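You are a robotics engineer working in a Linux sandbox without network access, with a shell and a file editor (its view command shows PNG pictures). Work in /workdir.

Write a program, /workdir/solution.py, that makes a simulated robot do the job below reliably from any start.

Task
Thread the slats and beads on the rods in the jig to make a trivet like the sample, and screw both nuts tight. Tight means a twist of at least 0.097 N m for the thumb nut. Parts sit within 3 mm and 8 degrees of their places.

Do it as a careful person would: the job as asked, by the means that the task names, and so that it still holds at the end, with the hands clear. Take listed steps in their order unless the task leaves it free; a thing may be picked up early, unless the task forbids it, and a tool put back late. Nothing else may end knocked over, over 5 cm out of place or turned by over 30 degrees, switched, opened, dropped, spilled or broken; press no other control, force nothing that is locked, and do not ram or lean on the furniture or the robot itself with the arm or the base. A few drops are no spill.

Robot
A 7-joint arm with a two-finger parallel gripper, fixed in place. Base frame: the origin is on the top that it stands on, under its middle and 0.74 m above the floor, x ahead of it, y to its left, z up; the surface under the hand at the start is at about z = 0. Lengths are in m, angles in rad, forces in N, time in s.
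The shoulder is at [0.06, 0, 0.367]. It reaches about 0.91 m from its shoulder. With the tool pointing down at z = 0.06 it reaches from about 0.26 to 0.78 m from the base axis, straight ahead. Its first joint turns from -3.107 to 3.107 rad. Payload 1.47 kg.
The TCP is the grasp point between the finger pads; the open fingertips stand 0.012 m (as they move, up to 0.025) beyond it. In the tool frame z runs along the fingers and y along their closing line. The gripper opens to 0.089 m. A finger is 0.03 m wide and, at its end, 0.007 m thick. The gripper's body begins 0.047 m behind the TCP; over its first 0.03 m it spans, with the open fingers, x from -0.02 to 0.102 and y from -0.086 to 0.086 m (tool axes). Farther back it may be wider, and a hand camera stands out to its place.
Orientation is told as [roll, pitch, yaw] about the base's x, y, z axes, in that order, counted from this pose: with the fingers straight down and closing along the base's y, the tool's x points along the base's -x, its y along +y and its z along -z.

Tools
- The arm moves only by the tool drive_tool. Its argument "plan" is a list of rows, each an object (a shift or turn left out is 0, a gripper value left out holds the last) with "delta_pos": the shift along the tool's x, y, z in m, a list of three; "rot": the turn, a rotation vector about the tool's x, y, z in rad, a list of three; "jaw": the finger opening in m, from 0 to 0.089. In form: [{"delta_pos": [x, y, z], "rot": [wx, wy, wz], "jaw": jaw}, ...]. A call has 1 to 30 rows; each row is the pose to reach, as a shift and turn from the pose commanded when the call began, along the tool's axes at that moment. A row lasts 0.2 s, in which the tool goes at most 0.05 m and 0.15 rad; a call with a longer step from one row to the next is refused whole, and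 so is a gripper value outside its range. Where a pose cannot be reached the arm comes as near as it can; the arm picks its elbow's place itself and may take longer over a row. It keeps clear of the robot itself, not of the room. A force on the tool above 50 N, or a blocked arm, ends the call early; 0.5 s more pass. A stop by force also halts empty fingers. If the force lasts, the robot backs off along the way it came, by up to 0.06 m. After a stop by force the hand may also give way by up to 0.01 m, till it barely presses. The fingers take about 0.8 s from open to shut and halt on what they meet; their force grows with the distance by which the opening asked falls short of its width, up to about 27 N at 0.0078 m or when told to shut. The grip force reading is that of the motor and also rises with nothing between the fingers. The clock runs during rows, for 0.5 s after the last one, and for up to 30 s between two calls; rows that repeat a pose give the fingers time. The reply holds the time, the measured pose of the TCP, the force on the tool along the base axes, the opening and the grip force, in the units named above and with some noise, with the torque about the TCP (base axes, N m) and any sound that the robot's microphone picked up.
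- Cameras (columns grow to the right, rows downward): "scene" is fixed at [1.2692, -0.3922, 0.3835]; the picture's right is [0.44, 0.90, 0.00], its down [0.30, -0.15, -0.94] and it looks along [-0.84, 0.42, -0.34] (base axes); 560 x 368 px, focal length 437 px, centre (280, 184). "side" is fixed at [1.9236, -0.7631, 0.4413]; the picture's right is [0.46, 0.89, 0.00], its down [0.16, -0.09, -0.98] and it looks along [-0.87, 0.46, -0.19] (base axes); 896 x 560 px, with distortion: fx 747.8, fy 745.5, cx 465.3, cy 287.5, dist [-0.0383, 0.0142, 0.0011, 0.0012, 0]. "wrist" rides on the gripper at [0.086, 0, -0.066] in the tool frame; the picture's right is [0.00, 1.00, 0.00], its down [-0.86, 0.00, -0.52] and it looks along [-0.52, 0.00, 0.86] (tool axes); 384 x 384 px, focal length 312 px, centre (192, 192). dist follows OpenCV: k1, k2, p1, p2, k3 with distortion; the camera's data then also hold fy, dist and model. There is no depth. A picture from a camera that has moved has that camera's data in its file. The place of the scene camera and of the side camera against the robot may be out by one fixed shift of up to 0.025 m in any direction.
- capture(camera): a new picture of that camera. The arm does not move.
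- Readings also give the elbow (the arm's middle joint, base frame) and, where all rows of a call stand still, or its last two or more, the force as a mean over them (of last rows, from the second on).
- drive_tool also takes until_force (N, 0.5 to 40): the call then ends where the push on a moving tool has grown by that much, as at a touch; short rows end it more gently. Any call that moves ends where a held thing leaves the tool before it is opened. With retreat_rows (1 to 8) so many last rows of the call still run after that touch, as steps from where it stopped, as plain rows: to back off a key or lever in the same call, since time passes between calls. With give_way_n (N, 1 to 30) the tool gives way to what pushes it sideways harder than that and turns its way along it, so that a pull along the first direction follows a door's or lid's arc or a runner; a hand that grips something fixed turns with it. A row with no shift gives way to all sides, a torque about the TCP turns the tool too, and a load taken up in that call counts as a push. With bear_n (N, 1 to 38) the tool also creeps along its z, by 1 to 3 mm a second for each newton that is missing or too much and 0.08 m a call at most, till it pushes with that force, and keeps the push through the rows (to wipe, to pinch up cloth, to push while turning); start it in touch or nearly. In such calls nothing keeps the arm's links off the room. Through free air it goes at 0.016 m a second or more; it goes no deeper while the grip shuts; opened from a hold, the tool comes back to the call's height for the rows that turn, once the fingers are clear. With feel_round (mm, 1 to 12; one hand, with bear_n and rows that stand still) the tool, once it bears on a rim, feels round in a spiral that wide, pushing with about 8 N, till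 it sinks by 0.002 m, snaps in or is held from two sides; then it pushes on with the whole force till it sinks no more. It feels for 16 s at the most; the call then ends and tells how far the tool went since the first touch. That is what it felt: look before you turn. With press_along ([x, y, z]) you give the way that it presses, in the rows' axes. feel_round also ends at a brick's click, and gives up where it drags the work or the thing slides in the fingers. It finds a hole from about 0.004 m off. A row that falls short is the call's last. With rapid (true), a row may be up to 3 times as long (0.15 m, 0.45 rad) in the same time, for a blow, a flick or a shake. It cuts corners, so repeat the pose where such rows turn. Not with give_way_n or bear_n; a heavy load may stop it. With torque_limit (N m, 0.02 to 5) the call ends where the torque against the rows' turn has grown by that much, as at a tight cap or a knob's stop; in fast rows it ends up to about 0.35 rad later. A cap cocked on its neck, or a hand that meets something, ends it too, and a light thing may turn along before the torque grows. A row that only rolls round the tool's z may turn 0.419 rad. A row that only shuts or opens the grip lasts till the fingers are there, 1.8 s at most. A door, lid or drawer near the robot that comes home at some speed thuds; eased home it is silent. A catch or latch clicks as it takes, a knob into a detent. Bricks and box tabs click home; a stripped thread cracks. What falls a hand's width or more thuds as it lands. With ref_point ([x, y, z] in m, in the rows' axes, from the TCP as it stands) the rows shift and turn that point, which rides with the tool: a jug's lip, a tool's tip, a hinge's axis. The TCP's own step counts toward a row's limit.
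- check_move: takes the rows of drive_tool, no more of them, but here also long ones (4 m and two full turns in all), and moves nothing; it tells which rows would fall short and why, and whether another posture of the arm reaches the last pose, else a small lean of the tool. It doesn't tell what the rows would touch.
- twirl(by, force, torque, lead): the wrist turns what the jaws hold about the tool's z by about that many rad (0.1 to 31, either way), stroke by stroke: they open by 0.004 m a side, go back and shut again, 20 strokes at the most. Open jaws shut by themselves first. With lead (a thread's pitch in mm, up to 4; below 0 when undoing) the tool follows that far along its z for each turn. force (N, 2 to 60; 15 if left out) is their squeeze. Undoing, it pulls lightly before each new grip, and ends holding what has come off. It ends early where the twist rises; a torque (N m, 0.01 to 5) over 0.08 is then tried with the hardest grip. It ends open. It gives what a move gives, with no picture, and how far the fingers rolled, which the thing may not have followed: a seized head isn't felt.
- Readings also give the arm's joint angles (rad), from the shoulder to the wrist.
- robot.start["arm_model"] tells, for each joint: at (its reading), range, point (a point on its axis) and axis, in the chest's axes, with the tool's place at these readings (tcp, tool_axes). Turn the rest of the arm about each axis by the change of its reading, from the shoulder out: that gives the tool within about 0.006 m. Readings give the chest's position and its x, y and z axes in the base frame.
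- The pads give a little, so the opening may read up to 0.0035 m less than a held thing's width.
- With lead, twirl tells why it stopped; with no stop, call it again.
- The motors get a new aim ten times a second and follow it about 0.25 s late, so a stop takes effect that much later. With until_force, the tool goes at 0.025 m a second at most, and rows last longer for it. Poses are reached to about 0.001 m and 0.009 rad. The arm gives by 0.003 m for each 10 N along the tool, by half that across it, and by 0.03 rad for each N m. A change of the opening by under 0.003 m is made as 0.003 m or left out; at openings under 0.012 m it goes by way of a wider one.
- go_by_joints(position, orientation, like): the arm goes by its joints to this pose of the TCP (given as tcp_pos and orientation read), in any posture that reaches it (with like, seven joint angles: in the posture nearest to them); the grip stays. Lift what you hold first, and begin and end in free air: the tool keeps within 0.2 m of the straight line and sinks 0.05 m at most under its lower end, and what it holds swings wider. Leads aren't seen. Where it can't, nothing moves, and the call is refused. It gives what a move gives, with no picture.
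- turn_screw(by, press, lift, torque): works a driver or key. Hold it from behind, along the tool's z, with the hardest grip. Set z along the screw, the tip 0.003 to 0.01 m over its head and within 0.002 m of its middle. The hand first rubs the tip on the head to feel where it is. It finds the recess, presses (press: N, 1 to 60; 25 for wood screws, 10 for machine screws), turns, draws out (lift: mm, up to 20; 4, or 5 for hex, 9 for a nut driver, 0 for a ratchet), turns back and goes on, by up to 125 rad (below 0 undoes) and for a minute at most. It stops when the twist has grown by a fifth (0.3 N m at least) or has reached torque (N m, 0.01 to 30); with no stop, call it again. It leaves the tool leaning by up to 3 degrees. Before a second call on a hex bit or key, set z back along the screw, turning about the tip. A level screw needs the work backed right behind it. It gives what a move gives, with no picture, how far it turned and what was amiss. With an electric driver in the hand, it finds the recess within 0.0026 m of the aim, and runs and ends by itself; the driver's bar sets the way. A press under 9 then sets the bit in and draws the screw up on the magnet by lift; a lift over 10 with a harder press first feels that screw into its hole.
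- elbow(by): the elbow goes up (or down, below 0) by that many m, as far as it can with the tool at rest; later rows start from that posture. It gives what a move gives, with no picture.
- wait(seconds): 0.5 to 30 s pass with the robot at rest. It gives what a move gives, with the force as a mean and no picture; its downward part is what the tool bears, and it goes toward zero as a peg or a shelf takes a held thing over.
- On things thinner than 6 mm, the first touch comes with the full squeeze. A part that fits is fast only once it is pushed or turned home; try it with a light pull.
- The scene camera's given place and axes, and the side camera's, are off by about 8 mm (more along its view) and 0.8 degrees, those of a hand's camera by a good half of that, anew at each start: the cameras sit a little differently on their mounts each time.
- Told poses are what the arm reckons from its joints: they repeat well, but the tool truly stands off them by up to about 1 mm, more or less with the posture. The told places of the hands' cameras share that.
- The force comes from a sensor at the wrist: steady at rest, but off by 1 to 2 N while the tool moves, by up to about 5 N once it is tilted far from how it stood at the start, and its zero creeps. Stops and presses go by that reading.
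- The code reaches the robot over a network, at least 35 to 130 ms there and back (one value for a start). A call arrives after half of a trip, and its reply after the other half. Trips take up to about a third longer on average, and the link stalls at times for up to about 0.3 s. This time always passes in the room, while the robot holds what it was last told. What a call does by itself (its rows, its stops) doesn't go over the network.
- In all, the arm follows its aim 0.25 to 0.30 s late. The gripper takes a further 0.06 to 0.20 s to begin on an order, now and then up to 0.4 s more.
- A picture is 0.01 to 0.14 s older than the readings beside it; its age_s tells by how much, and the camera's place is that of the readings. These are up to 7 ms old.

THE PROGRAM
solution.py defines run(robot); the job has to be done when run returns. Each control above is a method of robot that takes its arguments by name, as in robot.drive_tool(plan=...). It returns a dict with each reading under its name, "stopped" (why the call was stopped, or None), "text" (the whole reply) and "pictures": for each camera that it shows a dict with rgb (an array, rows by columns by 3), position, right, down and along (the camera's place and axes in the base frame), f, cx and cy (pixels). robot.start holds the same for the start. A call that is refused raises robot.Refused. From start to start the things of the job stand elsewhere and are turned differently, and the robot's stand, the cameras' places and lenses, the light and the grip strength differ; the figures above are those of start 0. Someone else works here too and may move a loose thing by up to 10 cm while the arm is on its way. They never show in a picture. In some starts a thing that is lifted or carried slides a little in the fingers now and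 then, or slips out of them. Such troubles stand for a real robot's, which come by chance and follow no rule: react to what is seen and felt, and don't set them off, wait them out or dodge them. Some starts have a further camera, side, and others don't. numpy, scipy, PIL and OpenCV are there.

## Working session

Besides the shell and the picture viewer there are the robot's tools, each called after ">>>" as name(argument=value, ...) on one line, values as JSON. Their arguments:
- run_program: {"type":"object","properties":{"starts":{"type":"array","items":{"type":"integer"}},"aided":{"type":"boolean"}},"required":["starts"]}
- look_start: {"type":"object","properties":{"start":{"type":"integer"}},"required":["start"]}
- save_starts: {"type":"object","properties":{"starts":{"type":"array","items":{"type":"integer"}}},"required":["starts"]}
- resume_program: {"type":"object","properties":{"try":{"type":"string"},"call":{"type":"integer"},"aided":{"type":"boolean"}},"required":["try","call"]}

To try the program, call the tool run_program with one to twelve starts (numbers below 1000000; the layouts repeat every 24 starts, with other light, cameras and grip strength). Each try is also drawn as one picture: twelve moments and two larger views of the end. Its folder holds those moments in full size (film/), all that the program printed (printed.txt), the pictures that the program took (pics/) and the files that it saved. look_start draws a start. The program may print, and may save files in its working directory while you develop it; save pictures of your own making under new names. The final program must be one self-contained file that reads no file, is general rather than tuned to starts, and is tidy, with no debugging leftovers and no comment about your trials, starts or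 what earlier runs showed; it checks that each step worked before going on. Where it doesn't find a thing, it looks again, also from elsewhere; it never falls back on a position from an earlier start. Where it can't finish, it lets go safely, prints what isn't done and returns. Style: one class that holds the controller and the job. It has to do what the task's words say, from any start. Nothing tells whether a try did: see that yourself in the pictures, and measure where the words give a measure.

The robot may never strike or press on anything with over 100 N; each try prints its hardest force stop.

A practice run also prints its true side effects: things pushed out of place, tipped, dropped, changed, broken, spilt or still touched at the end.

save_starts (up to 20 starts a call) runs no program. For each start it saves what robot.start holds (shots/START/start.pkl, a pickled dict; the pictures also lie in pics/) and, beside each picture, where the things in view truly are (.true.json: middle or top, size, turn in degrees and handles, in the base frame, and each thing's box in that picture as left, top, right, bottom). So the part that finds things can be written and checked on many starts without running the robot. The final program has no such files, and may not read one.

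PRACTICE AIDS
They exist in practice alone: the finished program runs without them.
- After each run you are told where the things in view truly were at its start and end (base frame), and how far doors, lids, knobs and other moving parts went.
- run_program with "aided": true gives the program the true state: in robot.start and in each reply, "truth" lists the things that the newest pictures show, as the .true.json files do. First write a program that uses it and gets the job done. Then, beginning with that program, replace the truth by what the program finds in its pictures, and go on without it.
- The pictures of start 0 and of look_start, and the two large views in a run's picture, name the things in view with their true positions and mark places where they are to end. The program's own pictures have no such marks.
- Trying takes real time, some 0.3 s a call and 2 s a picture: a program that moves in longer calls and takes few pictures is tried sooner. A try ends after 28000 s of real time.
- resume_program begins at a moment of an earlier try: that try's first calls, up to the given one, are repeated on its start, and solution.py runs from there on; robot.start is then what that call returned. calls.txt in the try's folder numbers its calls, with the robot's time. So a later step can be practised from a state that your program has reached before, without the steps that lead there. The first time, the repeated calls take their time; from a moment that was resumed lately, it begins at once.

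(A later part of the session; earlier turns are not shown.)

View /workdir/view/dbg.png

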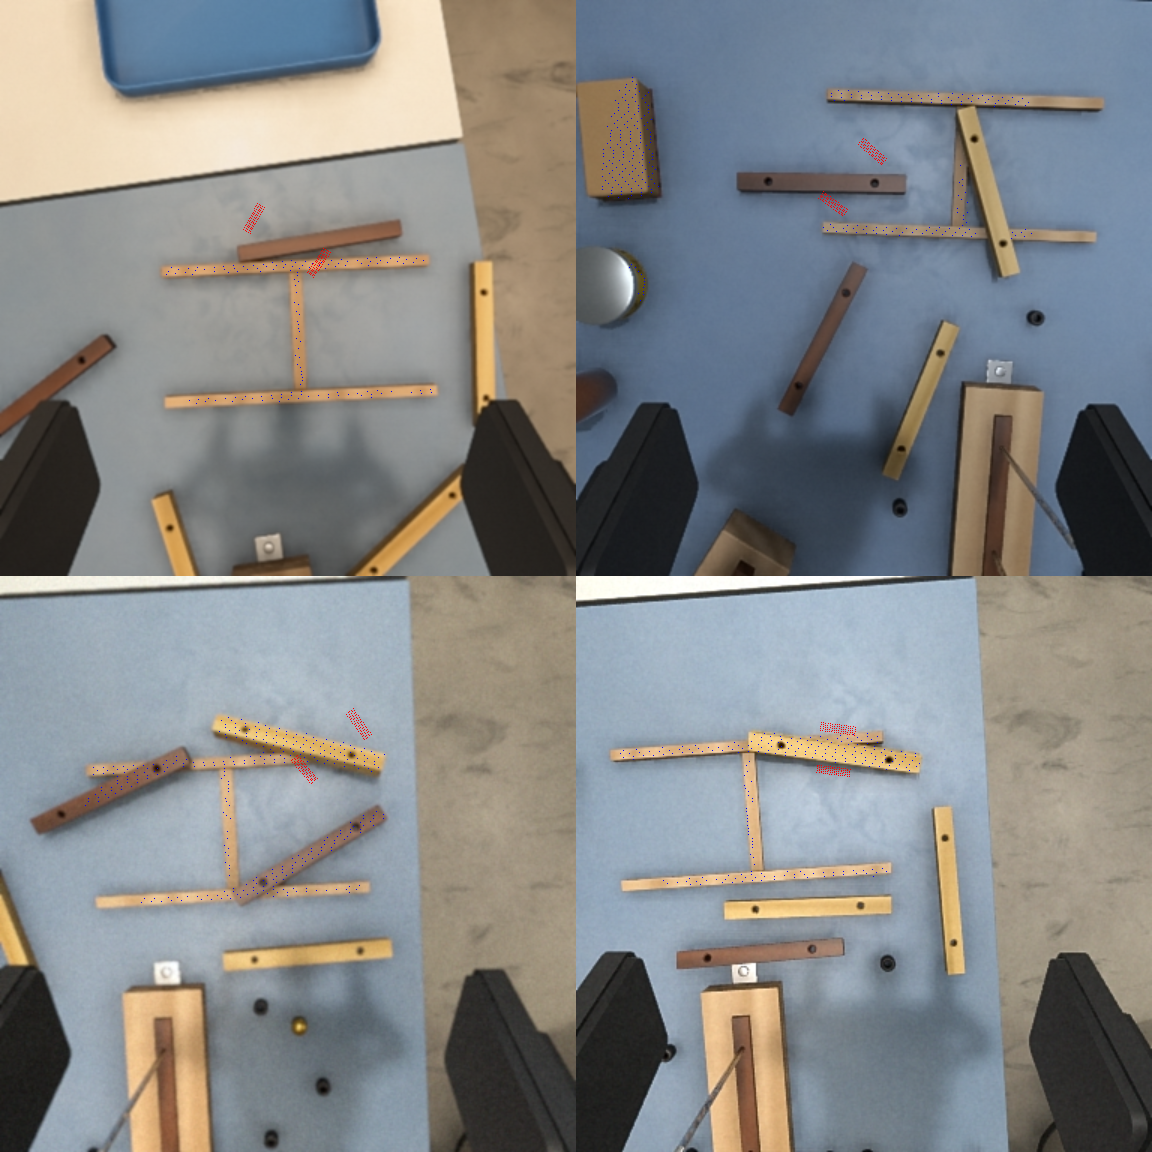

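```bash
cd /workdir; wc -l src/*.py; cat src/a_head.py src/b_motion.py
```

```text
  135 src/a_head.py
  156 src/b_motion.py
  295 src/c_vision.py
  288 src/d_survey.py
  150 src/e_plan.py
  151 src/f_handle.py
  212 src/g_build.py
    4 src/z_run.py
 1391 total
"""Build a trivet: thread beads and slats on the jig's two rods and screw on the nuts.

All measuring is done with the wrist camera, whose mount is first calibrated on
the beads. Each part is measured from close by, gripped, checked in the hand and
lowered on its rod under a force guard. Parts that lie awkwardly are first set
down upright on a clear spot. Units are m, rad and N, in the base frame.
"""
from itertools import product
from types import SimpleNamespace as Record

import cv2
import numpy as np
from scipy import ndimage
from scipy.optimize import least_squares
from scipy.spatial.transform import Rotation

UP = np.array([0.0, 0.0, 1.0])
CIRCLE = np.array([[np.cos(angle), np.sin(angle), 0] for angle in np.arange(24) * np.pi / 12])
QUARTER_TURNS = Rotation.create_group("O").as_matrix()

# The robot.
SHOULDER = np.array([0.06, 0.0, 0.0])
WRIST = (0.2468, 0.0761)  # the wrist's centre: behind the TCP and beside the tool's axis
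REACH = (0.15, 0.6485)  # from the shoulder to the wrist's centre
MAST = -0.95  # the first joint's angle at which the upper arm leans back toward the mast
ZERO_ORIENTATION = np.diag([-1.0, 1.0, -1.0])
CAMERA_PLACE = np.array([0.0865, 0.0, -0.0661])
CAMERA_TILT = np.arcsin(0.517)
CAMERA_AXES = Rotation.from_euler("zy", [np.pi / 2, -CAMERA_TILT]).as_matrix()
TIP = 0.025  # nearly shut fingertips, beyond the TCP
WIDE = 0.089
HAND_BOXES = np.array([  # lower and upper corners in tool axes
    [[-0.024, -0.052, -0.075], [0.036, 0.052, -0.047]],
    [[-0.038, -0.060, -0.150], [0.038, 0.060, -0.075]],
    [[-0.055, -0.020, -0.120], [-0.030, 0.020, -0.075]],
    [[0.068, -0.015, -0.088], [0.105, 0.015, -0.052]],
    [[0.030, -0.008, -0.125], [0.080, 0.008, -0.075]],
    [[-0.045, -0.045, -0.300], [0.045, 0.045, -0.150]]])
PLATE = np.array([[-0.14, -0.13, 0.06], [0.14, 0.25, 0.10]])

# The kit. Round parts are given by their outline: (radius, height from the middle).
SLAT = np.array([0.153, 0.016, 0.015])
PROFILE = {
    "bead": [(0.0050, -0.0063), (0.0062, -0.0050), (0.0069, -0.0015), (0.0069, 0.0015),
             (0.0062, 0.0050), (0.0050, 0.0063)],
    "nut": [(0.0075, -0.0086), (0.0075, 0.0025), (0.0063, 0.0058), (0.003, 0.008), (0.001, 0.0086)]}
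HEIGHT = {"bead": 0.0126, "nut": 0.0172, "pale": SLAT[2], "dark": SLAT[2]}
WIDTH = {"bead": 0.014, "nut": 0.015, "pale": SLAT[1], "dark": SLAT[1]}
JIG = np.array([0.200, 0.070, 0.022])
FIRST_SLAT_TOP = 0.0265
ROD_OFFSET = 0.048
HOLE_RADIUS = 0.0030
ROD_RADIUS = 0.002
ROD_TOP = 0.174
THREAD_PITCH = 0.0008
TIGHT = 0.097  # N m
NUT_GRIP = 0.020  # the TCP stands this far above the middle of a nut that it turns
STROKE = 5.2  # the wrist's turn between two grips on a nut
SAMPLE_TOP = 0.189  # height of the sample's top slat
SAMPLE_BOXES = np.array([[[-0.091, -0.031, 0], [0.091, 0.031, 0.041]],
                         [[-0.078, -0.010, 0], [0.078, 0.010, 0.211]]])
ORDER = ("pale", "dark", "pale", "dark", "pale")  # the sample's slats, each on two beads
BOARD_TOP = 0.012  # the peg board
RAIL_TOP = 0.010  # the rack
BEND = 0.12  # a slanting way to or from the table turns upright at this height
CRUISE = 0.26  # the hand and its load travel above this height


def turn(vector):
    """Rotation matrix of a rotation vector."""
    return cv2.Rodrigues(np.asarray(vector, float))[0]


def turn_vector(matrix):
    return Rotation.from_matrix(matrix).as_rotvec()


def wrap(angle):
    return (angle + np.pi) % (2 * np.pi) - np.pi


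def bearing(vector):
    return np.arctan2(vector[1], vector[0])


def norm(vector):
    return np.linalg.norm(vector, axis=-1)


def hand(heading, pitch=0.0, roll=0.0):
    """Tool axes with the camera toward heading; pitch swings the fingertips that way."""
    return (turn(heading * UP) @ turn([roll, 0, 0]) @ turn([0, -pitch, 0])
            @ np.diag([1.0, -1.0, -1.0]))


def lattice(low, high, step):
    """Points that fill a box, its corners included."""
    axes = [np.linspace(a, b, int(np.ceil((b - a) / step)) + 1) for a, b in zip(low, high)]
    return np.stack(np.meshgrid(*axes, indexing="ij"), -1).reshape(-1, 3)


def probe(image, pixels, method=cv2.INTER_LINEAR):
    """Values of an image at a two-dimensional array of pixel places; 0 outside."""
    pixels = np.asarray(pixels, np.float32)
    return cv2.remap(np.asarray(image, np.float32), pixels[..., 0], pixels[..., 1], method)


class TrivetMaker:
    """Controller and job. A part is a record of its kind, middle c and axes R."""

    def __init__(self, robot):
        self.robot = robot
        self.arm = {key: np.array(value) for key, value in robot.start["arm_model"].items()}
        self.chest = np.array(robot.start["chest position"])
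        self.read(robot.start)
        self.aim = (self.p, self.R)  # the pose last commanded
        self.exit_way = UP  # the clear way up from there
        self.mount = np.zeros(6)  # the camera's shift and turn on its mount
        self.offsets = np.zeros(6)  # told camera places against the tool's: in base and tool axes
        self.table_colour = None
        self.wood_hue = 0.58
        self.jig = None
        self.sample = None
        self.rods = []
        self.scenery = np.zeros((0, 3))
        self.free_table = np.zeros((0, 3))
        self.loose = []
        self.wanted = {"bead": 2 * len(ORDER), "nut": 2, "pale": ORDER.count("pale"),
                       "dark": ORDER.count("dark")}
        self.failures = []  # places where a pick went wrong
        self.barred = []  # poses that the arm could not get to
        self.searches = 0
        self.held = None  # the part in the fingers, in tool axes
        self.stack = [FIRST_SLAT_TOP, FIRST_SLAT_TOP]  # height reached on each rod

    # ------------------------------------------------------------------ motion

    def read(self, reply):
        self.p = np.array(reply["tcp_pos"])
        self.R = Rotation.from_euler("xyz", reply["orientation"]).as_matrix() @ ZERO_ORIENTATION
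        self.joints = np.array(reply["joint angles"])
        self.gap = reply["finger_gap"]
        self.force = np.array(reply["ft_force"])
        self.reply = reply
        return reply

    def forward(self, joints):
        """Tool pose, joint axes and points on them for these joint angles."""
        R, shift, axes, points = np.eye(3), self.chest, [], []
        for axis, point, angle in zip(self.arm["axis"], self.arm["point"], joints - self.arm["at"]):
            axes.append(R @ axis)
            points.append(R @ point + shift)
            R = R @ turn(axis * angle)
            shift = points[-1] - R @ point
        return R @ self.arm["tcp"] + shift, R @ self.arm["tool_axes"].T, np.array(axes), np.array(points)

    def stretch(self, p, R):
        """Distance from the shoulder to the wrist's centre, for one or more places of the tool."""
        x, y, z = ((SHOULDER + self.chest - p) @ R).T
        return np.hypot(np.hypot(x, y) - WRIST[1], z + WRIST[0])

    def within_reach(self, p, R):
        stretch = self.stretch(p, R)
        return REACH[0] < stretch.min() and stretch.max() < REACH[1]

    def posture(self, p, R):
        """Joint angles for a pose with the elbow up, or None where it is out of reach."""
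        low, high = self.arm["range"].T + [[0.03], [-0.03]]
        low[3], low[6], high[6] = 0.47, low[6] + 0.15, high[6] - 0.15
        azimuth = bearing(p - SHOULDER)
        joints = np.array([azimuth, 0.3, 0, 1.7, 0, 1.1, wrap(azimuth - bearing(R[:, 0]))])
        for _ in range(30):
            at, axes_now, axes, points = self.forward(joints)
            error = np.r_[p - at, 0.3 * cv2.Rodrigues(R @ axes_now.T)[0][:, 0]]
            if norm(error) < 3e-4:
                return joints
            jacobian = np.vstack([np.cross(axes, at - points).T, 0.3 * axes.T])
            jacobian[:, 2] = 0
            step = jacobian.T @ np.linalg.solve(jacobian @ jacobian.T + 1e-4 * np.eye(6), error)
            joints = np.clip(joints + step * min(1, 0.4 / abs(step).max()), low, high)
        return None

    def rows(self, poses):
        p0, R0 = self.aim
        return [{"delta_pos": (R0.T @ (p - p0)).tolist(), "rot": turn_vector(R0.T @ R).tolist()}
                for p, R in poses]

    def drive(self, waypoints, jaw=None, step=0.04, **guard):
        """Go straight from waypoint to waypoint. False if the arm stopped or fell short."""
        poses, (p0, R0) = [], self.aim
        for p, R in waypoints:
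            spin = turn_vector(R0.T @ R)
            count = int(max(1, np.ceil(norm(p - p0) / step), np.ceil(norm(spin) / 0.14)))
            poses += [(p0 + (p - p0) * t, R0 @ turn(spin * t))
                      for t in np.arange(1, count + 1) / count]
            p0, R0 = p, R
        if not guard:
            poses.append(poses[-1])
        for first in range(0, len(poses), 30):
            batch = poses[first:first + 30]
            plan = self.rows(batch)
            if jaw is not None:
                plan[0]["jaw"] = jaw
            reply = self.read(self.robot.drive_tool(plan=plan, **guard))
            self.aim = batch[-1]
            if (reply["stopped"] or norm(self.p - self.aim[0]) > 0.005
                    or norm(turn_vector(self.R.T @ self.aim[1])) > 0.04):
                self.aim = (self.p, self.R)
                return False
        return True

    def go(self, p, R=None, **options):
        return self.drive([(p, self.aim[1] if R is None else R)], **options)

    def set_jaw(self, opening):
        self.read(self.robot.drive_tool(plan=[{"jaw": opening}] * 2))

    def settle(self, p, R, tolerance=0.0005, **guard):
        """Go to a pose and take out the error that the joints' friction leaves."""
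        self.go(p, R, **guard)
        for _ in range(3):
            error = p - self.p
            if norm(error[:2]) < tolerance:
                break
            self.go(self.aim[0] + 0.7 * error)

    def way_out(self, p, R, exit_way):
        """The way from p to cruising height, first along exit_way: its bend and its end."""
        points = self.corners(0.03)
        if self.held:
            points = np.vstack([points, self.surface(self.held)])
        bend = p + exit_way * max(0, BEND - p[2]) / exit_way[2]
        return bend, np.r_[bend[:2], max(bend[2], CRUISE - (points @ R.T)[:, 2].min())]

    def stretched(self, p, R):
        """The place moved outward till the upper arm no longer leans back, and the joints there."""
        for shift in np.arange(10) * 0.025:
            place = p + shift * turn(bearing(p - SHOULDER) * UP)[:, 0]
            joints = self.posture(place, R)
            if joints is not None and joints[1] > -0.2:
                return place, joints
        return p, self.posture(p, R)

    def swing(self, p, R):
        """Go by the joints to a pose in free air, with the elbow on top and clear of the mast."""
        place, joints = p, self.posture(p, R)
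        if joints is None:
            return False
        way = np.linspace(self.joints, joints, 12)
        if ((way[:, 1] < -0.25) & (abs(way[:, 0] - MAST) < 0.8)).any():
            if self.joints[1] < -0.25:
                self.go(self.stretched(*self.aim)[0])
            place, joints = self.stretched(p, R)
        orientation = Rotation.from_matrix(R @ ZERO_ORIENTATION.T).as_euler("xyz")
        try:
            reply = self.read(self.robot.go_by_joints(
                position=place.tolist(), orientation=orientation.tolist(), like=joints.tolist()))
        except self.robot.Refused:
            way = [self.forward(angles)[:2] for angles in np.linspace(self.joints, joints, 7)[1:-1]]
            height = max(self.p[2], p[2])
            return self.drive([(np.r_[at[:2], height], axes) for at, axes in way] + [(place, R), (p, R)])
        if reply["stopped"] or norm(self.p - place) > 0.005:
            self.aim = (self.p, self.R)
            return False
        self.aim = (place, R)
        return norm(p - place) < 0.002 or self.go(p)

    def rise(self):
        """Leave the table the way the hand came."""
        p, R = self.aim
        bend, top = self.way_out(p, R, self.exit_way)
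        risen = norm(top - p) < 0.002 or self.drive([(bend, R), (top, R)])
        if risen:
            self.exit_way = UP
        return risen

    def travel(self, p, R, exit_way=UP, jaw=None):
        """Rise, cross over at cruising height and come down to a pose, at last against exit_way."""
        bend, top = self.way_out(p, R, exit_way)
        if not self.rise():
            return False
        if self.swing(top, R):
            if jaw is not None and abs(jaw - self.gap) > 0.002:
                self.set_jaw(jaw)
            self.exit_way = exit_way
            if norm(top - p) < 0.002 or self.drive([(bend, R), (p, R)]):
                return True
        if not self.reply["stopped"]:
            self.barred.append((p, R))
        return False
```

```bash
cd /workdir; cat src/e_plan.py src/f_handle.py
```

```text
    # ------------------------------------------------------------------ planning

    def obstacles(self, without=None):
        """Points on everything that the hand must not touch."""
        parts = [self.surface(part) for part in self.loose if part is not without]
        rods = [lattice(rod + FIRST_SLAT_TOP * UP, rod + ROD_TOP * UP, 0.004) for rod in self.rods]
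        return np.vstack([self.scenery, *parts, *rods, *self.towers(0.008)])

    def corners(self, gap):
        """Corners of the boxes round the fingers and the hand, in tool axes."""
        boxes = np.vstack([self.finger_boxes(gap), HAND_BOXES])
        return boxes[:, list(product((0, 1), repeat=3)), [0, 1, 2]].reshape(-1, 3)

    def clearance(self, places, R, gap, points):
        """Least distance from the hand to the points, at one or more places of the tool."""
        boxes = np.vstack([self.finger_boxes(gap), HAND_BOXES])
        middles, halves = boxes.mean(1), np.diff(boxes, axis=1)[:, 0] / 2
        halves[4:] += 0.003
        local, least = points @ R, 0.02
        for place in np.atleast_2d(places) @ R:
            near = local[(abs(local - (place + [0.025, 0, -0.135])) < [0.1, 0.1, 0.18]).all(1)] - place
            if len(near):
                outside = abs(near[:, None] - middles) - halves
                least = min(least, (norm(np.maximum(outside, 0)) + np.minimum(outside.max(-1), 0)).min())
            if least < -0.002:
                break
        return least

    def arm_clear(self, p, R, points):
        """Whether the arm can take a pose with its wrist and forearm clear of the points."""
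        joints = self.posture(p, R)
        if joints is None:
            return False
        _, _, axes, links = self.forward(joints)
        forearm = np.vstack([np.linspace(links[5], links[3], 8)[:4] + side * axes[5] for side in (-0.04, 0.04)])
        distances = norm(points[points[:, 2] > 0.04][:, None] - forearm)
        return min(distances.min(), forearm[:, 2].min()) > 0.058

    def best_pose(self, options, points):
        """The option of least cost that can be reached, tight clearance counted as a cost."""
        best = None
        for option in sorted(options, key=lambda option: option.cost):
            p, R = option.p, option.R
            if best and option.cost >= best.cost:
                break
            if not self.within_reach(p, R) or any(
                    norm(p - place) < 0.06 and norm(R[:, 2] - axes[:, 2]) < 0.1 for place, axes in self.barred):
                continue
            for exit_way in [UP] + [-R[:, 2]] * int(-0.99 < R[2, 2] < -0.7):
                bend, top = self.way_out(p, R, exit_way)
                way = np.vstack([np.linspace(p, bend, 6), np.linspace(bend, top, 8)[1:]])
                if not self.within_reach(way, R):
                    continue
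                room = self.clearance(way, R, option.gap, points)
                cost = option.cost + 20 * max(0, 1 - room / 0.005) ** 2
                if (room > -0.001 and (not best or cost < best.cost)
                        and all(self.arm_clear(place, R, points) for place in (p, way[3], bend, top))):
                    best = Record(**{**vars(option), "cost": cost, "room": room, "exit_way": exit_way})
        return best

    def round_grips(self, part):
        """Ways to grip a bead or a nut by its sides, in the fingers' middle or near an edge."""
        azimuth, bottom = bearing(part.c - SHOULDER), self.surface(part)[:, 2].min()
        tips = bottom + (0.0065 if bottom > 0.006 else 0.0035) - 0.001 * (not part.upright)
        headings = azimuth + np.arange(-10, 11) * np.pi / 12
        if not part.upright:
            headings = bearing(part.R[:, 2]) + np.array([0, -0.2, 0.2, np.pi, np.pi - 0.2, np.pi + 0.2])
        for heading, pitch, spare in product(headings, np.arange(-4, 5) * 0.175, (0.014, 0.007)):
            R, gap = hand(heading, pitch), WIDTH[part.kind] + spare
            lowest = (self.corners(gap) @ R.T)[:, 2].min()
            for x, extra in product((0, -0.0095, 0.0095), (0, 0.004 if part.upright else 0.002)):
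                p = part.c - R @ [x, 0, TIP]
                p[2] = tips + extra - 0.001 * (pitch != 0) - lowest
                shallow = max(0, (p + R @ [x, 0, TIP])[2] - tips)
                cost = (1.5 * (spare < 0.01) + 1000 * shallow + 3 * (pitch != 0) + 6 * abs(pitch)
                        + 0.5 * abs(wrap(heading - azimuth)))
                if part.upright:
                    cost += 2 * (x != 0)
                else:
                    aligned = R[:2, 0] @ part.R[:2, 2] / norm(R[:2, 0])
                    cost += 100 * (1 - abs(aligned)) + 8 * (x >= 0) + 8 * (part.kind == "nut" and aligned < 0)
                if shallow < 0.0045:
                    yield Record(p=p, R=R, gap=gap, cost=cost, square=pitch == 0)

    def slat_grips(self, part):
        """Ways to grip a slat across; one on its side is taken near its top edge."""
        azimuth, frame = bearing(part.c - SHOULDER), self.face_up(part.R)
        section = lattice(SLAT * [0, -0.5, -0.5], SLAT * [0, 0.5, 0.5], 1.0) @ part.R.T
        top_edges = section[np.argsort(section @ frame[:, 2])[2:]]
        bites = {0.0115: 0, 0.0085: 1, 0.0055: 4, 0.0035: 9} if part.upright else {0.0055: 0, 0.008: 3, 0.0035: 9}
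        for flip, pitch, roll in product((0, np.pi), np.arange(-5, 6) * 0.12, np.arange(-6, 7) * 0.08):
            R = frame @ hand(flip, pitch, roll)
            turning = abs(wrap(bearing(R[:, 0]) - azimuth))
            if turning > 2.8 or self.stretch(part.c - 0.07 * turn(azimuth * UP)[:, 0], R) > REACH[1]:
                continue
            for spare in (0.014, 0.008, 0.005):
                gap = np.ptp(section @ R[:, 1]) + spare
                lowest = (self.corners(gap) @ R.T)[:, 2].min()
                for along, bite in product((0, -0.018, 0.018, -0.04, 0.04, -0.06, 0.06), bites):
                    square = pitch == 0 and roll == 0 and abs(along) < 0.02
                    x = -0.01 * np.clip(pitch / 0.35, -1, 1)
                    p = part.c + along * frame[:, 0] - R @ [x, 0, TIP - bite - (top_edges @ R[:, 2]).max()]
                    if p[2] + lowest > 0.0012:
                        cost = (bites[bite] + 300 * (0.014 - spare) + 60 * abs(along) + 3 * (not square)
                                + 5 * abs(pitch) + 15 * abs(roll) + 0.5 * turning)
                        yield Record(p=p, R=R, gap=gap, cost=cost, square=square)

    def askew_grips(self, part):
        """Ways to grip a far slat askew by its nearer end, so that the jaws swing it round."""
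        azimuth, body = bearing(part.c - SHOULDER), lattice(-SLAT / 2, SLAT / 2, 0.004) @ part.R.T + part.c
        for length, swivel in product((part.R[:, 0], -part.R[:, 0]), (0.2, 0.35, 0.5, 0.65, 0.8)):
            off = wrap(bearing(length) - azimuth)
            if not 0.7 < abs(off) < 1.8:
                continue
            for pitch, roll, along, depth in product((0.45, 0.6, 0.72), (0, 0.1, 0.2), (0.055, 0.04), (0.005, 0.002)):
                R = hand(bearing(length) - np.sign(off) * swivel, pitch, -np.sign(off) * roll)
                p = part.c - along * length - depth * UP - R @ [-0.015, 0, TIP]
                x, y, z = ((body - p) @ R).T
                between = y[(abs(x) < 0.018) & (z < TIP + 0.002)]
                p, gap = p + R[:, 1] * (between.min() + between.max()) / 2, np.ptp(between) + 0.01
                if p[2] + (self.corners(gap) @ R.T)[:, 2].min() > 0.0012:
                    cost = 12 + 12 * swivel + 10 * roll + 3 * pitch + 60 * along + 1000 * (0.005 - depth)
                    yield Record(p=p, R=R, gap=gap, cost=cost, square=False)

    def grip_for(self, part):
        if part.kind in PROFILE:
            return self.best_pose(self.round_grips(part), self.obstacles(part))
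        return self.best_pose([*self.slat_grips(part), *self.askew_grips(part)], self.obstacles(part))

    def clear_spots(self, lean):
        """Ways to set the held part on bare table; lean is the tool's axes at heading zero."""
        apron = lattice([-0.13, -0.065, 0], [0.13, 0.065, 0], 0.003)
        taken = np.vstack([self.surface(part) for part in self.loose]
                          + [apron @ tower.R.T + tower.c for tower in (self.jig, self.sample)])
        cells = np.round(self.free_table[:, :2] / 0.004).astype(int) + 300
        free = np.zeros((600, 600), bool)
        free[tuple(cells.T)] = True
        free[tuple((np.round(taken[:, :2] / 0.004).astype(int) + 300).T)] = False
        room = ndimage.distance_transform_edt(free) * 0.004
        for spot, swing in product(lattice([0, -0.7, 0], [0.7, 0.7, 0], 0.02), np.arange(-4, 5) * np.pi / 6):
            if not 0.3 < norm(spot - SHOULDER) < 0.62:
                continue
            R = turn((bearing(spot - SHOULDER) + swing) * UP) @ lean
            body = self.surface(self.held) @ R.T
            p = spot - [*(R @ self.held.c)[:2], body[:, 2].min()]
            margin = room[tuple((np.round((p + body)[:, :2] / 0.004).astype(int) + 300).T)].min()
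            if margin > 0.012 and self.stretch(p + 0.15 * UP, R) > 0.23:
                cost = 3 * norm(spot[:2] - self.p[:2]) + 0.5 * abs(swing) + 150 * max(0, 0.04 - margin)
                yield Record(p=p, R=R, gap=0.034, cost=cost)

    # ------------------------------------------------------------------ handling

    def holding(self):
        """Whether the part is still between the fingers."""
        if self.held and self.gap < WIDTH[self.held.kind] - 0.005:
            self.held = None
        return self.held is not None

    @staticmethod
    def placed(part, p, R):
        """A part given in tool axes, in the base frame."""
        return Record(**{**vars(part), "c": p + R @ part.c, "R": R @ part.R})

    @staticmethod
    def taken(part, p, R):
        """A part given in the base frame, in tool axes."""
        return Record(**{**vars(part), "c": (part.c - p) @ R, "R": R.T @ part.R})

    def close_views(self, grip):
        """Views from both sides of the hovering hand's place, and last from that place."""
        (p, R), points, views = self.aim, self.obstacles(), []
        for side in (-1, 1):
            for shift in (0.04, 0.02):
                beside = p + side * shift * R[:, 1] + 0.025 * grip.exit_way
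                if self.within_reach(beside, R) and self.clearance(beside, R, grip.gap, points) > 0.008:
                    self.go(beside)
                    views.append(self.look())
                    break
        self.go(p)
        return views + [self.look()]

    def measure(self, part, views):
        """Bring a part's record up to date from close views. False if it is not there."""
        freedom = [0.01, 0.01, 0.01, *[0 if part.kind in PROFILE else 0.1] * 3]
        starts = (part, self.attitude(part, part.views + views), self.fit(part, views, freedom, (12, 9, 6, 4)))
        seen = max((self.attitude(self.fit(start, views, freedom), views) for start in starts),
                   key=lambda seen: seen.match)
        found = seen.match > 0.55 and norm(seen.c - part.c) < 0.02
        if found:
            vars(part).update(vars(seen))
        return found

    def inspect(self, part):
        """Hover over a part and measure it. Returns the grip for it, or None if it is gone."""
        for attempt in range(3):
            grip = self.grip_for(part)
            if not grip:
                return None
            hover = grip.p + 0.045 * grip.exit_way
            if attempt and norm(self.p - hover) < 0.012 and norm(turn_vector(self.R.T @ grip.R)) < 0.2:
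                self.exit_way = grip.exit_way
                return grip if self.go(hover, grip.R, jaw=grip.gap) else None
            if not self.travel(hover, grip.R, grip.exit_way, grip.gap):
                return None
            if attempt < 2 and not self.measure(part, self.close_views(grip)):
                return None
        return grip

    def pick(self, part):
        """Take a part from where it lies. False if that did not work."""
        grip = self.inspect(part)
        if not grip:
            return False
        self.settle(grip.p + 0.02 * grip.exit_way, grip.R, 0.0007, until_force=6)
        down = self.go(self.aim[0] - 0.02 * grip.exit_way, until_force=6, step=0.004)
        if not down and norm(self.p - grip.p) > 0.003:
            return False
        self.set_jaw(0)
        if not -0.003 < self.gap - WIDTH[part.kind] < 0.007:
            self.set_jaw(grip.gap)
            return False
        self.loose = [other for other in self.loose if other is not part]
        self.held = self.taken(part, self.p, self.R)
        self.held.c[1] = 0
        self.held.square = grip.square and self.gap < WIDTH[part.kind] + 0.0013
        if part.kind not in PROFILE:
            length = self.held.R[:, 0] * [1, 0, not self.held.square]
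            flat = turn([0, -np.arctan(length[2] / length[0]), 0])
            self.held.R = max(flat @ QUARTER_TURNS, key=lambda R: (R * self.held.R).sum())
        return True

    def lean_for_setting_down(self):
        """Tool axes, at heading zero, for setting the held part down, and if it then tips upright."""
        part = self.held
        if part.kind in PROFILE:
            if not part.upright and part.c[0] < -0.005 and (part.kind == "bead" or part.R[0, 2] > 0):
                return hand(0, np.pi / 3), True
            return turn(-bearing(self.R[:, 0]) * UP) @ self.R, False
        if not part.upright and part.square:
            return hand(0, 0, 0.9), True
        return hand(0, np.arctan(part.R[2, 0] / part.R[0, 0])), False

    def put_down(self):
        """Set the held part on a bare spot, standing it up if it was taken for that."""
        lean, tips_over = self.lean_for_setting_down()
        for _ in range(4):
            spot = self.best_pose(self.clear_spots(lean), self.obstacles())
            arrived = spot and self.travel(spot.p + 0.03 * spot.exit_way, spot.R, spot.exit_way)
            if not self.holding():
                return
            if arrived:
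                break
        else:
            raise RuntimeError("no bare spot to set a part on could be reached")
        self.go(spot.p - 0.006 * UP, until_force=3, step=0.002)
        part = self.placed(self.held, self.p, self.R)
        self.let_go(0.0045)
        self.go(self.aim[0] - 0.02 * self.R[:, 2] + 0.002 * UP, step=0.002)
        if not tips_over:
            part.views = []
            self.loose.append(self.rested(part, part.R, (0,)))

    def let_go(self, spare=0.012):
        self.set_jaw(self.gap + spare)
        self.held = None

    def fetch(self, kind):
        """Get a part of this kind into the fingers, upright and gripped squarely."""
        for _ in range(12):
            parts = [part for part in self.loose if part.kind == kind]
            if parts:
                part = min(parts, key=lambda part: self.from_stack(part) + sum(
                    norm(part.c - place) < 0.02 for place in self.failures))
                if not self.pick(part):
                    self.failures.append(part.c)
                elif self.held.upright and self.held.square:
                    return
                else:
                    self.put_down()
                    if not self.short_of(kind):
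                        continue
            self.search()
        raise RuntimeError(f"no {kind} part could be picked up")

    def from_stack(self, part):
        """Distance of a part's middle from the line of the stack."""
        x, y, _ = abs((part.c - self.jig.c) @ self.jig.R)
        return np.hypot(max(0, x - SLAT[0] / 2), y)

    def make_room(self):
        """Move the nuts away from where the stack will stand in the hand's way."""
        for _ in range(4):
            close = [part for part in self.loose if part.kind == "nut" and self.from_stack(part) < 0.07]
            if not close:
                return
            picked = self.pick(close[0])
            if picked:
                self.put_down()
            if not picked or self.short_of("nut"):
                self.search()
```

```bash
cd /workdir; cat src/c_vision.py
```

```text
    # ------------------------------------------------------------------ pictures

    def look(self):
        """Take a wrist picture and return it as a view."""
        return self.view(self.robot.capture(camera="wrist")["pictures"]["wrist"])

    def view(self, picture):
        """A picture's tool pose and colour maps, the colours taken relative to the table's."""
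        axes = np.column_stack([picture["right"], picture["down"], picture["along"]])
        R = Rotation.from_matrix(axes @ CAMERA_AXES.T).as_matrix()
        p = picture["position"] - R @ (CAMERA_PLACE + self.offsets[3:]) - self.offsets[:3]
        colour = np.log(cv2.GaussianBlur(picture["rgb"].astype(np.float32), (0, 0), 0.7) + 4)
        if self.table_colour is None:
            lit = colour[colour.mean(-1) > np.log(50)]
            blue = lit[:, 2] - lit[:, 0]
            self.table_colour = np.median(lit[abs(blue - np.percentile(blue, 75)) < 0.06], 0)
        colour -= self.table_colour
        warm = colour[..., 0] - colour[..., 2]
        view = Record(p=p, R=R, reading=self.p, f=picture["f"], gap=self.gap,
                      centre=np.array([picture["cx"], picture["cy"]]) - 0.5,
                      root=np.exp(colour / 2), light=np.exp(colour.mean(-1)), warm=warm,
                      hue=(colour[..., 1] - colour[..., 2]) / np.maximum(warm, 0.2))
        view.clear = self.unhidden(view)
        return view

    def camera(self, view, mount=None):
        mount = self.mount if mount is None else mount
        return view.p + view.R @ (CAMERA_PLACE + mount[:3]), view.R @ CAMERA_AXES @ turn(mount[3:])

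    def project(self, view, points, mount=None):
        place, axes = self.camera(view, mount)
        seen = (points - place) @ axes
        return view.f * seen[..., :2] / np.maximum(seen[..., 2:], 1e-3) + view.centre

    def ray(self, view, pixel):
        return self.camera(view)[1] @ np.r_[(pixel - view.centre) / view.f, 1]

    def on_level(self, view, pixel, z):
        place, ray = self.camera(view)[0], self.ray(view, pixel)
        return place + ray * (z - place[2]) / ray[2]

    @staticmethod
    def finger_boxes(gap):
        """Boxes round the fingers in tool axes, the two fingertips first."""
        tip = np.sqrt(0.055 ** 2 - (gap / 2 - 0.009) ** 2) - 0.030
        boxes = []
        for thickness, back, front in ((0.007, 0.040, 0), (0.012, 0.040, 0.012),
                                       (0.022, 0.055, 0.034), (0.040, 0.095, 0.050)):
            for side in (-1, 1):
                inner, outer = side * gap / 2, side * (gap / 2 + thickness)
                boxes.append([[-0.015, min(inner, outer), tip - back],
                              [0.015, max(inner, outer), tip - front]])
        return np.array(boxes)

    def unhidden(self, view):
        """Mask of the pixels that the fingers do not cover."""
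        mask = np.ones(view.light.shape, np.uint8)
        for low, high in self.finger_boxes(view.gap):
            pixels = self.project(view, lattice(low, high, 1.0) @ view.R.T + view.p)
            cv2.fillConvexPoly(mask, cv2.convexHull(pixels.round().astype(np.int32)), 0)
        mask[[0, -1]] = mask[:, [0, -1]] = 0
        return cv2.erode(mask, np.ones((5, 5), np.uint8)) > 0

    def mask(self, view, kind):
        hue = view.hue - self.wood_hue
        if kind == "dark":
            return (view.warm > 0.36) & (hue < -0.085) & (view.light > 0.2)
        if kind == "pale":
            return (view.warm > 0.55) & (hue > 0.032)
        if kind == "nut":
            return (view.warm > 0.5) & (hue > 0.07)
        if kind == "wood":
            return (view.warm > 0.5) & (hue > -0.085) & (hue < 0.032)
        if kind == "table":
            return (view.warm < 0.16) & (view.light > 0.3)
        size = int(view.f * 0.03 / self.camera(view)[0][2]) | 1
        around = cv2.morphologyEx(view.light, cv2.MORPH_CLOSE, np.ones((size, size), np.uint8))
        return (view.light < 0.66 * around) & (view.hue * view.warm < 0.55)

    # ------------------------------------------------------------------ finding parts

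    @staticmethod
    def shape(kind):
        """Corners of a part's outer shape in its own axes; z is along its holes."""
        if kind not in PROFILE:
            return lattice(-SLAT / 2, SLAT / 2, 1.0)
        return np.vstack([radius * CIRCLE + height * UP for radius, height in PROFILE[kind]])

    def surface(self, part):
        points = self.shape(part.kind) if part.kind in PROFILE else lattice(-SLAT / 2, SLAT / 2, 0.006)
        return points @ part.R.T + part.c

    def detect(self, view, kind):
        """Rough places of the parts of one kind in one view."""
        return self.detect_round(view, kind) if kind in PROFILE else self.detect_slats(view, kind)

    def detect_round(self, view, kind):
        mask = ndimage.binary_fill_holes(self.mask(view, kind)).astype(np.uint8)
        _, _, blobs, middles = cv2.connectedComponentsWithStats(mask)
        found = []
        for (_, _, width, height, area), middle in zip(blobs[1:], middles[1:]):
            if area < 15 or not view.clear[int(middle[1]), int(middle[0])]:
                continue
            c = self.on_level(view, middle, HEIGHT[kind] / 2)
            outline = cv2.convexHull(self.project(view, c + self.shape(kind)).astype(np.float32))
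            low, high = outline.min((0, 1)), outline.max((0, 1))
            if (0.5 < area / cv2.contourArea(outline) < 1.9
                    and (np.array([width, height]) < 1.5 * (high - low) + 1).all()
                    and low.min() > 2 and (high < np.array(mask.shape[::-1]) - 3).all()):
                found.append(Record(kind=kind, c=c, R=np.eye(3)))
        return found

    def detect_slats(self, view, kind, level=0.012):
        """Match a bar of a slat's size, at all angles, against the view laid flat."""
        middle = self.on_level(view, view.centre, level)
        steps = np.arange(-132, 133) * 0.0025
        plane = middle + np.stack([*np.meshgrid(steps, steps), np.zeros((265, 265))], -1)
        flat = probe(self.mask(view, kind), self.project(view, plane))
        x, y = np.meshgrid(steps[94:171], steps[94:171])
        angles, scores = np.arange(36) * np.pi / 36, []
        for angle in angles:
            along = abs(x * np.cos(angle) + y * np.sin(angle))
            across = abs(y * np.cos(angle) - x * np.sin(angle))
            core = (along < 0.074) & (across < 0.005)
            sides = (along < 0.074) & (across > 0.019) & (across < 0.025)
            ends = (along > 0.085) & (along < 0.095) & (across < 0.005)
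            bar = core / core.sum() - 0.7 * sides / sides.sum() - 0.5 * ends / ends.sum()
            scores.append(cv2.filter2D(flat, -1, bar.astype(np.float32), borderType=cv2.BORDER_CONSTANT))
        scores = np.array(scores)
        best, found = cv2.GaussianBlur(scores.max(0), (0, 0), 1), []
        while best.max() > 0.62:
            row, column = np.unravel_index(best.argmax(), best.shape)
            c, R = plane[row, column], turn(angles[scores[:, row, column].argmax()] * UP)
            found.append(Record(kind=kind, c=c - 0.004 * UP, R=R))
            best[(abs((plane - c) @ R)[..., :2] < [0.1, 0.014]).all(-1)] = 0
        return found

    def outline(self, view, part, size=SLAT, holes=False):
        """Points on a part's visible edges, in its own axes, and their normals in the picture.

        The third result is 1 for points on the silhouette, where the normals point outward.
        """
        if part.kind in PROFILE:
            corners = self.shape(part.kind)
            pixels = self.project(view, corners @ part.R.T + part.c).astype(np.float32)
            ring = corners[cv2.convexHull(pixels, returnPoints=False)[:, 0]]
            edges = [(a, b, 0, 1) for a, b in zip(ring, np.roll(ring, -1, 0))]
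        else:
            eye, edges = (self.camera(view)[0] - part.c) @ part.R, []
            for axis, *sides in product(range(3), (-1, 1), (-1, 1)):
                corner, along = np.roll([0, *sides], axis) * size / 2, np.eye(3)[axis] * size / 2
                faces_seen = (np.sign(corner) * eye > size / 2).sum()
                if faces_seen:
                    edges.append((corner - along, corner + along, 2.5, faces_seen == 1))
            for x in (-ROD_OFFSET, ROD_OFFSET) * holes:
                ring = HOLE_RADIUS * CIRCLE + [x, 0, np.sign(eye[2]) * (size[2] / 2 - 0.0008)]
                edges += [(a, b, 0, 0) for a, b in zip(ring, np.roll(ring, -1, 0))]
        starts, ends, margins, outer = map(np.array, zip(*edges))
        first, last = self.project(view, np.array([starts, ends]) @ part.R.T + part.c)
        lengths = np.maximum(norm(last - first), 1e-6)
        normals = (last - first)[:, ::-1] * [1, -1] / lengths[:, None]
        normals[(normals * (first - self.project(view, part.c))).sum(1) < 0] *= -1
        counts = np.clip(lengths / 2, 1, 50).astype(int) * (lengths > 2 * margins)
        edge = np.repeat(np.arange(len(edges)), counts)
        share = (np.arange(len(edge)) - (np.cumsum(counts) - counts)[edge] + 0.5) / counts[edge]
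        share += (1 - 2 * share) * (margins / lengths)[edge]
        return starts[edge] + share[:, None] * (ends - starts)[edge], normals[edge], outer[edge]

    @staticmethod
    def nearest_edges(view, pixels, normals, reach, dark_inside):
        """Offset in px and weight of the best edge along each normal, and which were in sight."""
        offsets = np.arange(-reach - 0.5, reach + 0.6, 0.25)
        lines = pixels[:, None] + normals[:, None] * offsets[:, None]
        sideways = normals[:, None, ::-1] * [0.7, -0.7]
        colours = sum(probe(view.root, lines + k * sideways, cv2.INTER_CUBIC) for k in (-1, 0, 1)) / 3
        change, offsets = colours[:, 4:] - colours[:, :-4], offsets[2:-2]
        strength = change.sum(-1) / 3 ** 0.5 if dark_inside else norm(change)
        best = (strength * np.exp(-0.5 * (offsets / reach) ** 2)).argmax(1)
        in_sight = probe(view.clear, lines).min(1) > 0.99
        weight = np.clip(strength[np.arange(len(best)), best] / 0.03, 0, 1)
        return offsets[best], weight * in_sight * (best > 0) * (best < len(offsets) - 1), in_sight

    def fit(self, part, views, freedom, reaches=(5, 4, 3, 2, 2), **model):
        """Move a part's model till its edges lie on those in the views.

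        freedom tells how far it may shift along and turn about its own axes; its silhouette
        may also swell by a little, as blur makes it. The result's support is the number of
        edge points that were found, its match their share.
        """
        part = Record(**vars(part))
        for reach in reaches:
            terms = []
            for view in views:
                own, normals, outer = self.outline(view, part, **model)
                if len(own):
                    points = own @ part.R.T + part.c
                    pixels = self.project(view, points)
                    moved = self.project(view, points + 1e-4 * part.R.T[:, None])
                    slope = ((moved - pixels) * normals).sum(-1).T / 1e-4
                    slope = np.c_[np.c_[slope, np.cross(own, slope)] * freedom, 0.15 * outer]
                    terms.append((slope, *self.nearest_edges(view, pixels, normals, reach, part.kind == "bead")))
            if not terms:
                return Record(**{**vars(part), "support": 0, "match": 0})
            slopes, offsets, weights, in_sight = (np.concatenate(term) for term in zip(*terms))
            step = np.zeros(7)
            for _ in range(4):
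                trust = weights / (1 + ((offsets - slopes @ step) / (0.3 * reach)) ** 2)
                step = np.linalg.solve((slopes.T * trust) @ slopes + np.eye(7), (slopes.T * trust) @ offsets)
            part.c = part.c + part.R @ (step[:3] * freedom[:3])
            part.R = part.R @ turn(step[3:6] * freedom[3:])
        part.support = (weights * np.exp(-0.5 * ((offsets - slopes @ step) / 0.6) ** 2)).sum()
        part.match = part.support / max(in_sight.sum(), 8)
        return part

    def gather(self, views, kind, sightings):
        """Group the sightings of one kind by place; each group lists (view, part)."""
        groups = []
        for view, parts in zip(views, sightings):
            for part in parts:
                for group in groups:
                    first = group[0][1]
                    if (norm(np.mean([seen.c for _, seen in group], 0) - part.c) < 0.022
                            and group[-1][0] is not view
                            and (kind in PROFILE or abs(first.R[:, 0] @ part.R[:, 0]) > 0.97)):
                        group.append((view, part))
                        break
                else:
                    groups.append([(view, part)])
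        return sorted(groups, key=len, reverse=True)

    def covers(self, view, corners, points):
        """Whether the convex body with these corners hides each point, or lies behind it."""
        hull = cv2.convexHull(self.project(view, corners).astype(np.float32))
        return [cv2.pointPolygonTest(hull, tuple(pixel.tolist()), False) >= 0
                for pixel in self.project(view, points)]

    def hole_contrast(self, part, views):
        """How clearly the views show holes where the part should have them."""
        places, rim = ([0], 0.0052) if part.kind in PROFILE else ([-ROD_OFFSET, ROD_OFFSET], 0.0062)
        contrasts, weights = [0], [1e-6]
        for view, x, side in product(views, places, (-1,) if part.kind == "nut" else (-1, 1)):
            middle = np.array([x, 0, side * HEIGHT[part.kind] / 2])
            eye = (self.camera(view)[0] - part.c) @ part.R - middle
            pixels = self.project(view, (middle + np.array([0.0013 * CIRCLE, rim * CIRCLE])) @ part.R.T + part.c)
            if side * eye[2] > 0.35 * norm(eye) and probe(view.clear, pixels).min() > 0.99:
                inside, around = np.log(probe(view.root, pixels))
                contrasts.append(2 * np.median(norm(inside - np.median(around, 0))) / 3 ** 0.5)
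                weights.append(side * eye[2] / norm(eye) ** 3)
        return np.average(contrasts, weights=weights)

    def attitude(self, part, views):
        """Fit a part as it may stand or lie, and return the best fit."""
        fit = self.round_attitude if part.kind in PROFILE else self.slat_attitude
        part = fit(part, sorted(views, key=lambda view: norm(self.camera(view)[0] - part.c))[:6])
        part.upright = abs(part.R[2, 2]) > 0.7
        return part

    def rested(self, part, R, supports):
        """The part with these axes, set on the support that is near its underside, if one is."""
        part = Record(**{**vars(part), "R": R})
        rises = np.array(supports) - self.surface(part)[:, 2].min()
        rise = rises[abs(rises).argmin()]
        part.c = part.c + rise * UP * (abs(rise) < 0.005 or rises[0] > 0)
        return part

    def round_attitude(self, part, views):
        supports = (0, BOARD_TOP, JIG[2])
        fits = [self.fit(self.rested(part, np.eye(3), supports), views, [0.01, 0.01, 0, 0, 0, 0])]
        for yaw in np.arange(12 if part.kind == "nut" else 6) * np.pi / 6:
            lying = self.rested(part, turn(yaw * UP) @ turn([0, np.pi / 2, 0]), supports)
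            fits.append(self.fit(lying, views, [0, 0.01, 0.01, 0.3, 0, 0], (4, 2, 2)))
        for fit in fits:
            fit.holes = self.hole_contrast(fit, views)
        return max(fits, key=lambda fit: fit.match + 0.4 * min(fit.holes, 0.7) * (part.kind == "bead"))

    def slat_attitude(self, part, views):
        fits = [self.fit(Record(**{**vars(part), "R": self.face_up(part.R) @ turn([roll, 0, 0])}),
                         views, [0.01, 0.01, 0.01, 0.1, 0.1, 0.1]) for roll in (-0.25, 0, 0.25)]
        part = max(fits, key=lambda fit: fit.match)
        level = self.rested(part, turn(bearing(part.R[:, 0]) * UP), (0, RAIL_TOP, BOARD_TOP, JIG[2]))
        level = self.fit(level, views, [0.01, 0.01, 0, 0, 0, 0.1])
        if (part.c[2] < 0.009 or abs(part.R[2, 0]) < 0.035) and level.match > part.match - 0.12:
            part = level
        else:
            part = self.rested(part, self.face_up(part.R), (0,))
        part.holes = self.hole_contrast(part, views)
        if part.holes < 0.35:
            part.R = part.R @ turn([np.pi / 2, 0, 0])
        return part

    @staticmethod
    def face_up(R):
        """A slat's axes turned about its length so that z is the normal of its upper face."""
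        return max((R @ turn([quarter * np.pi / 2, 0, 0]) for quarter in range(4)), key=lambda R: R[2, 2])
```

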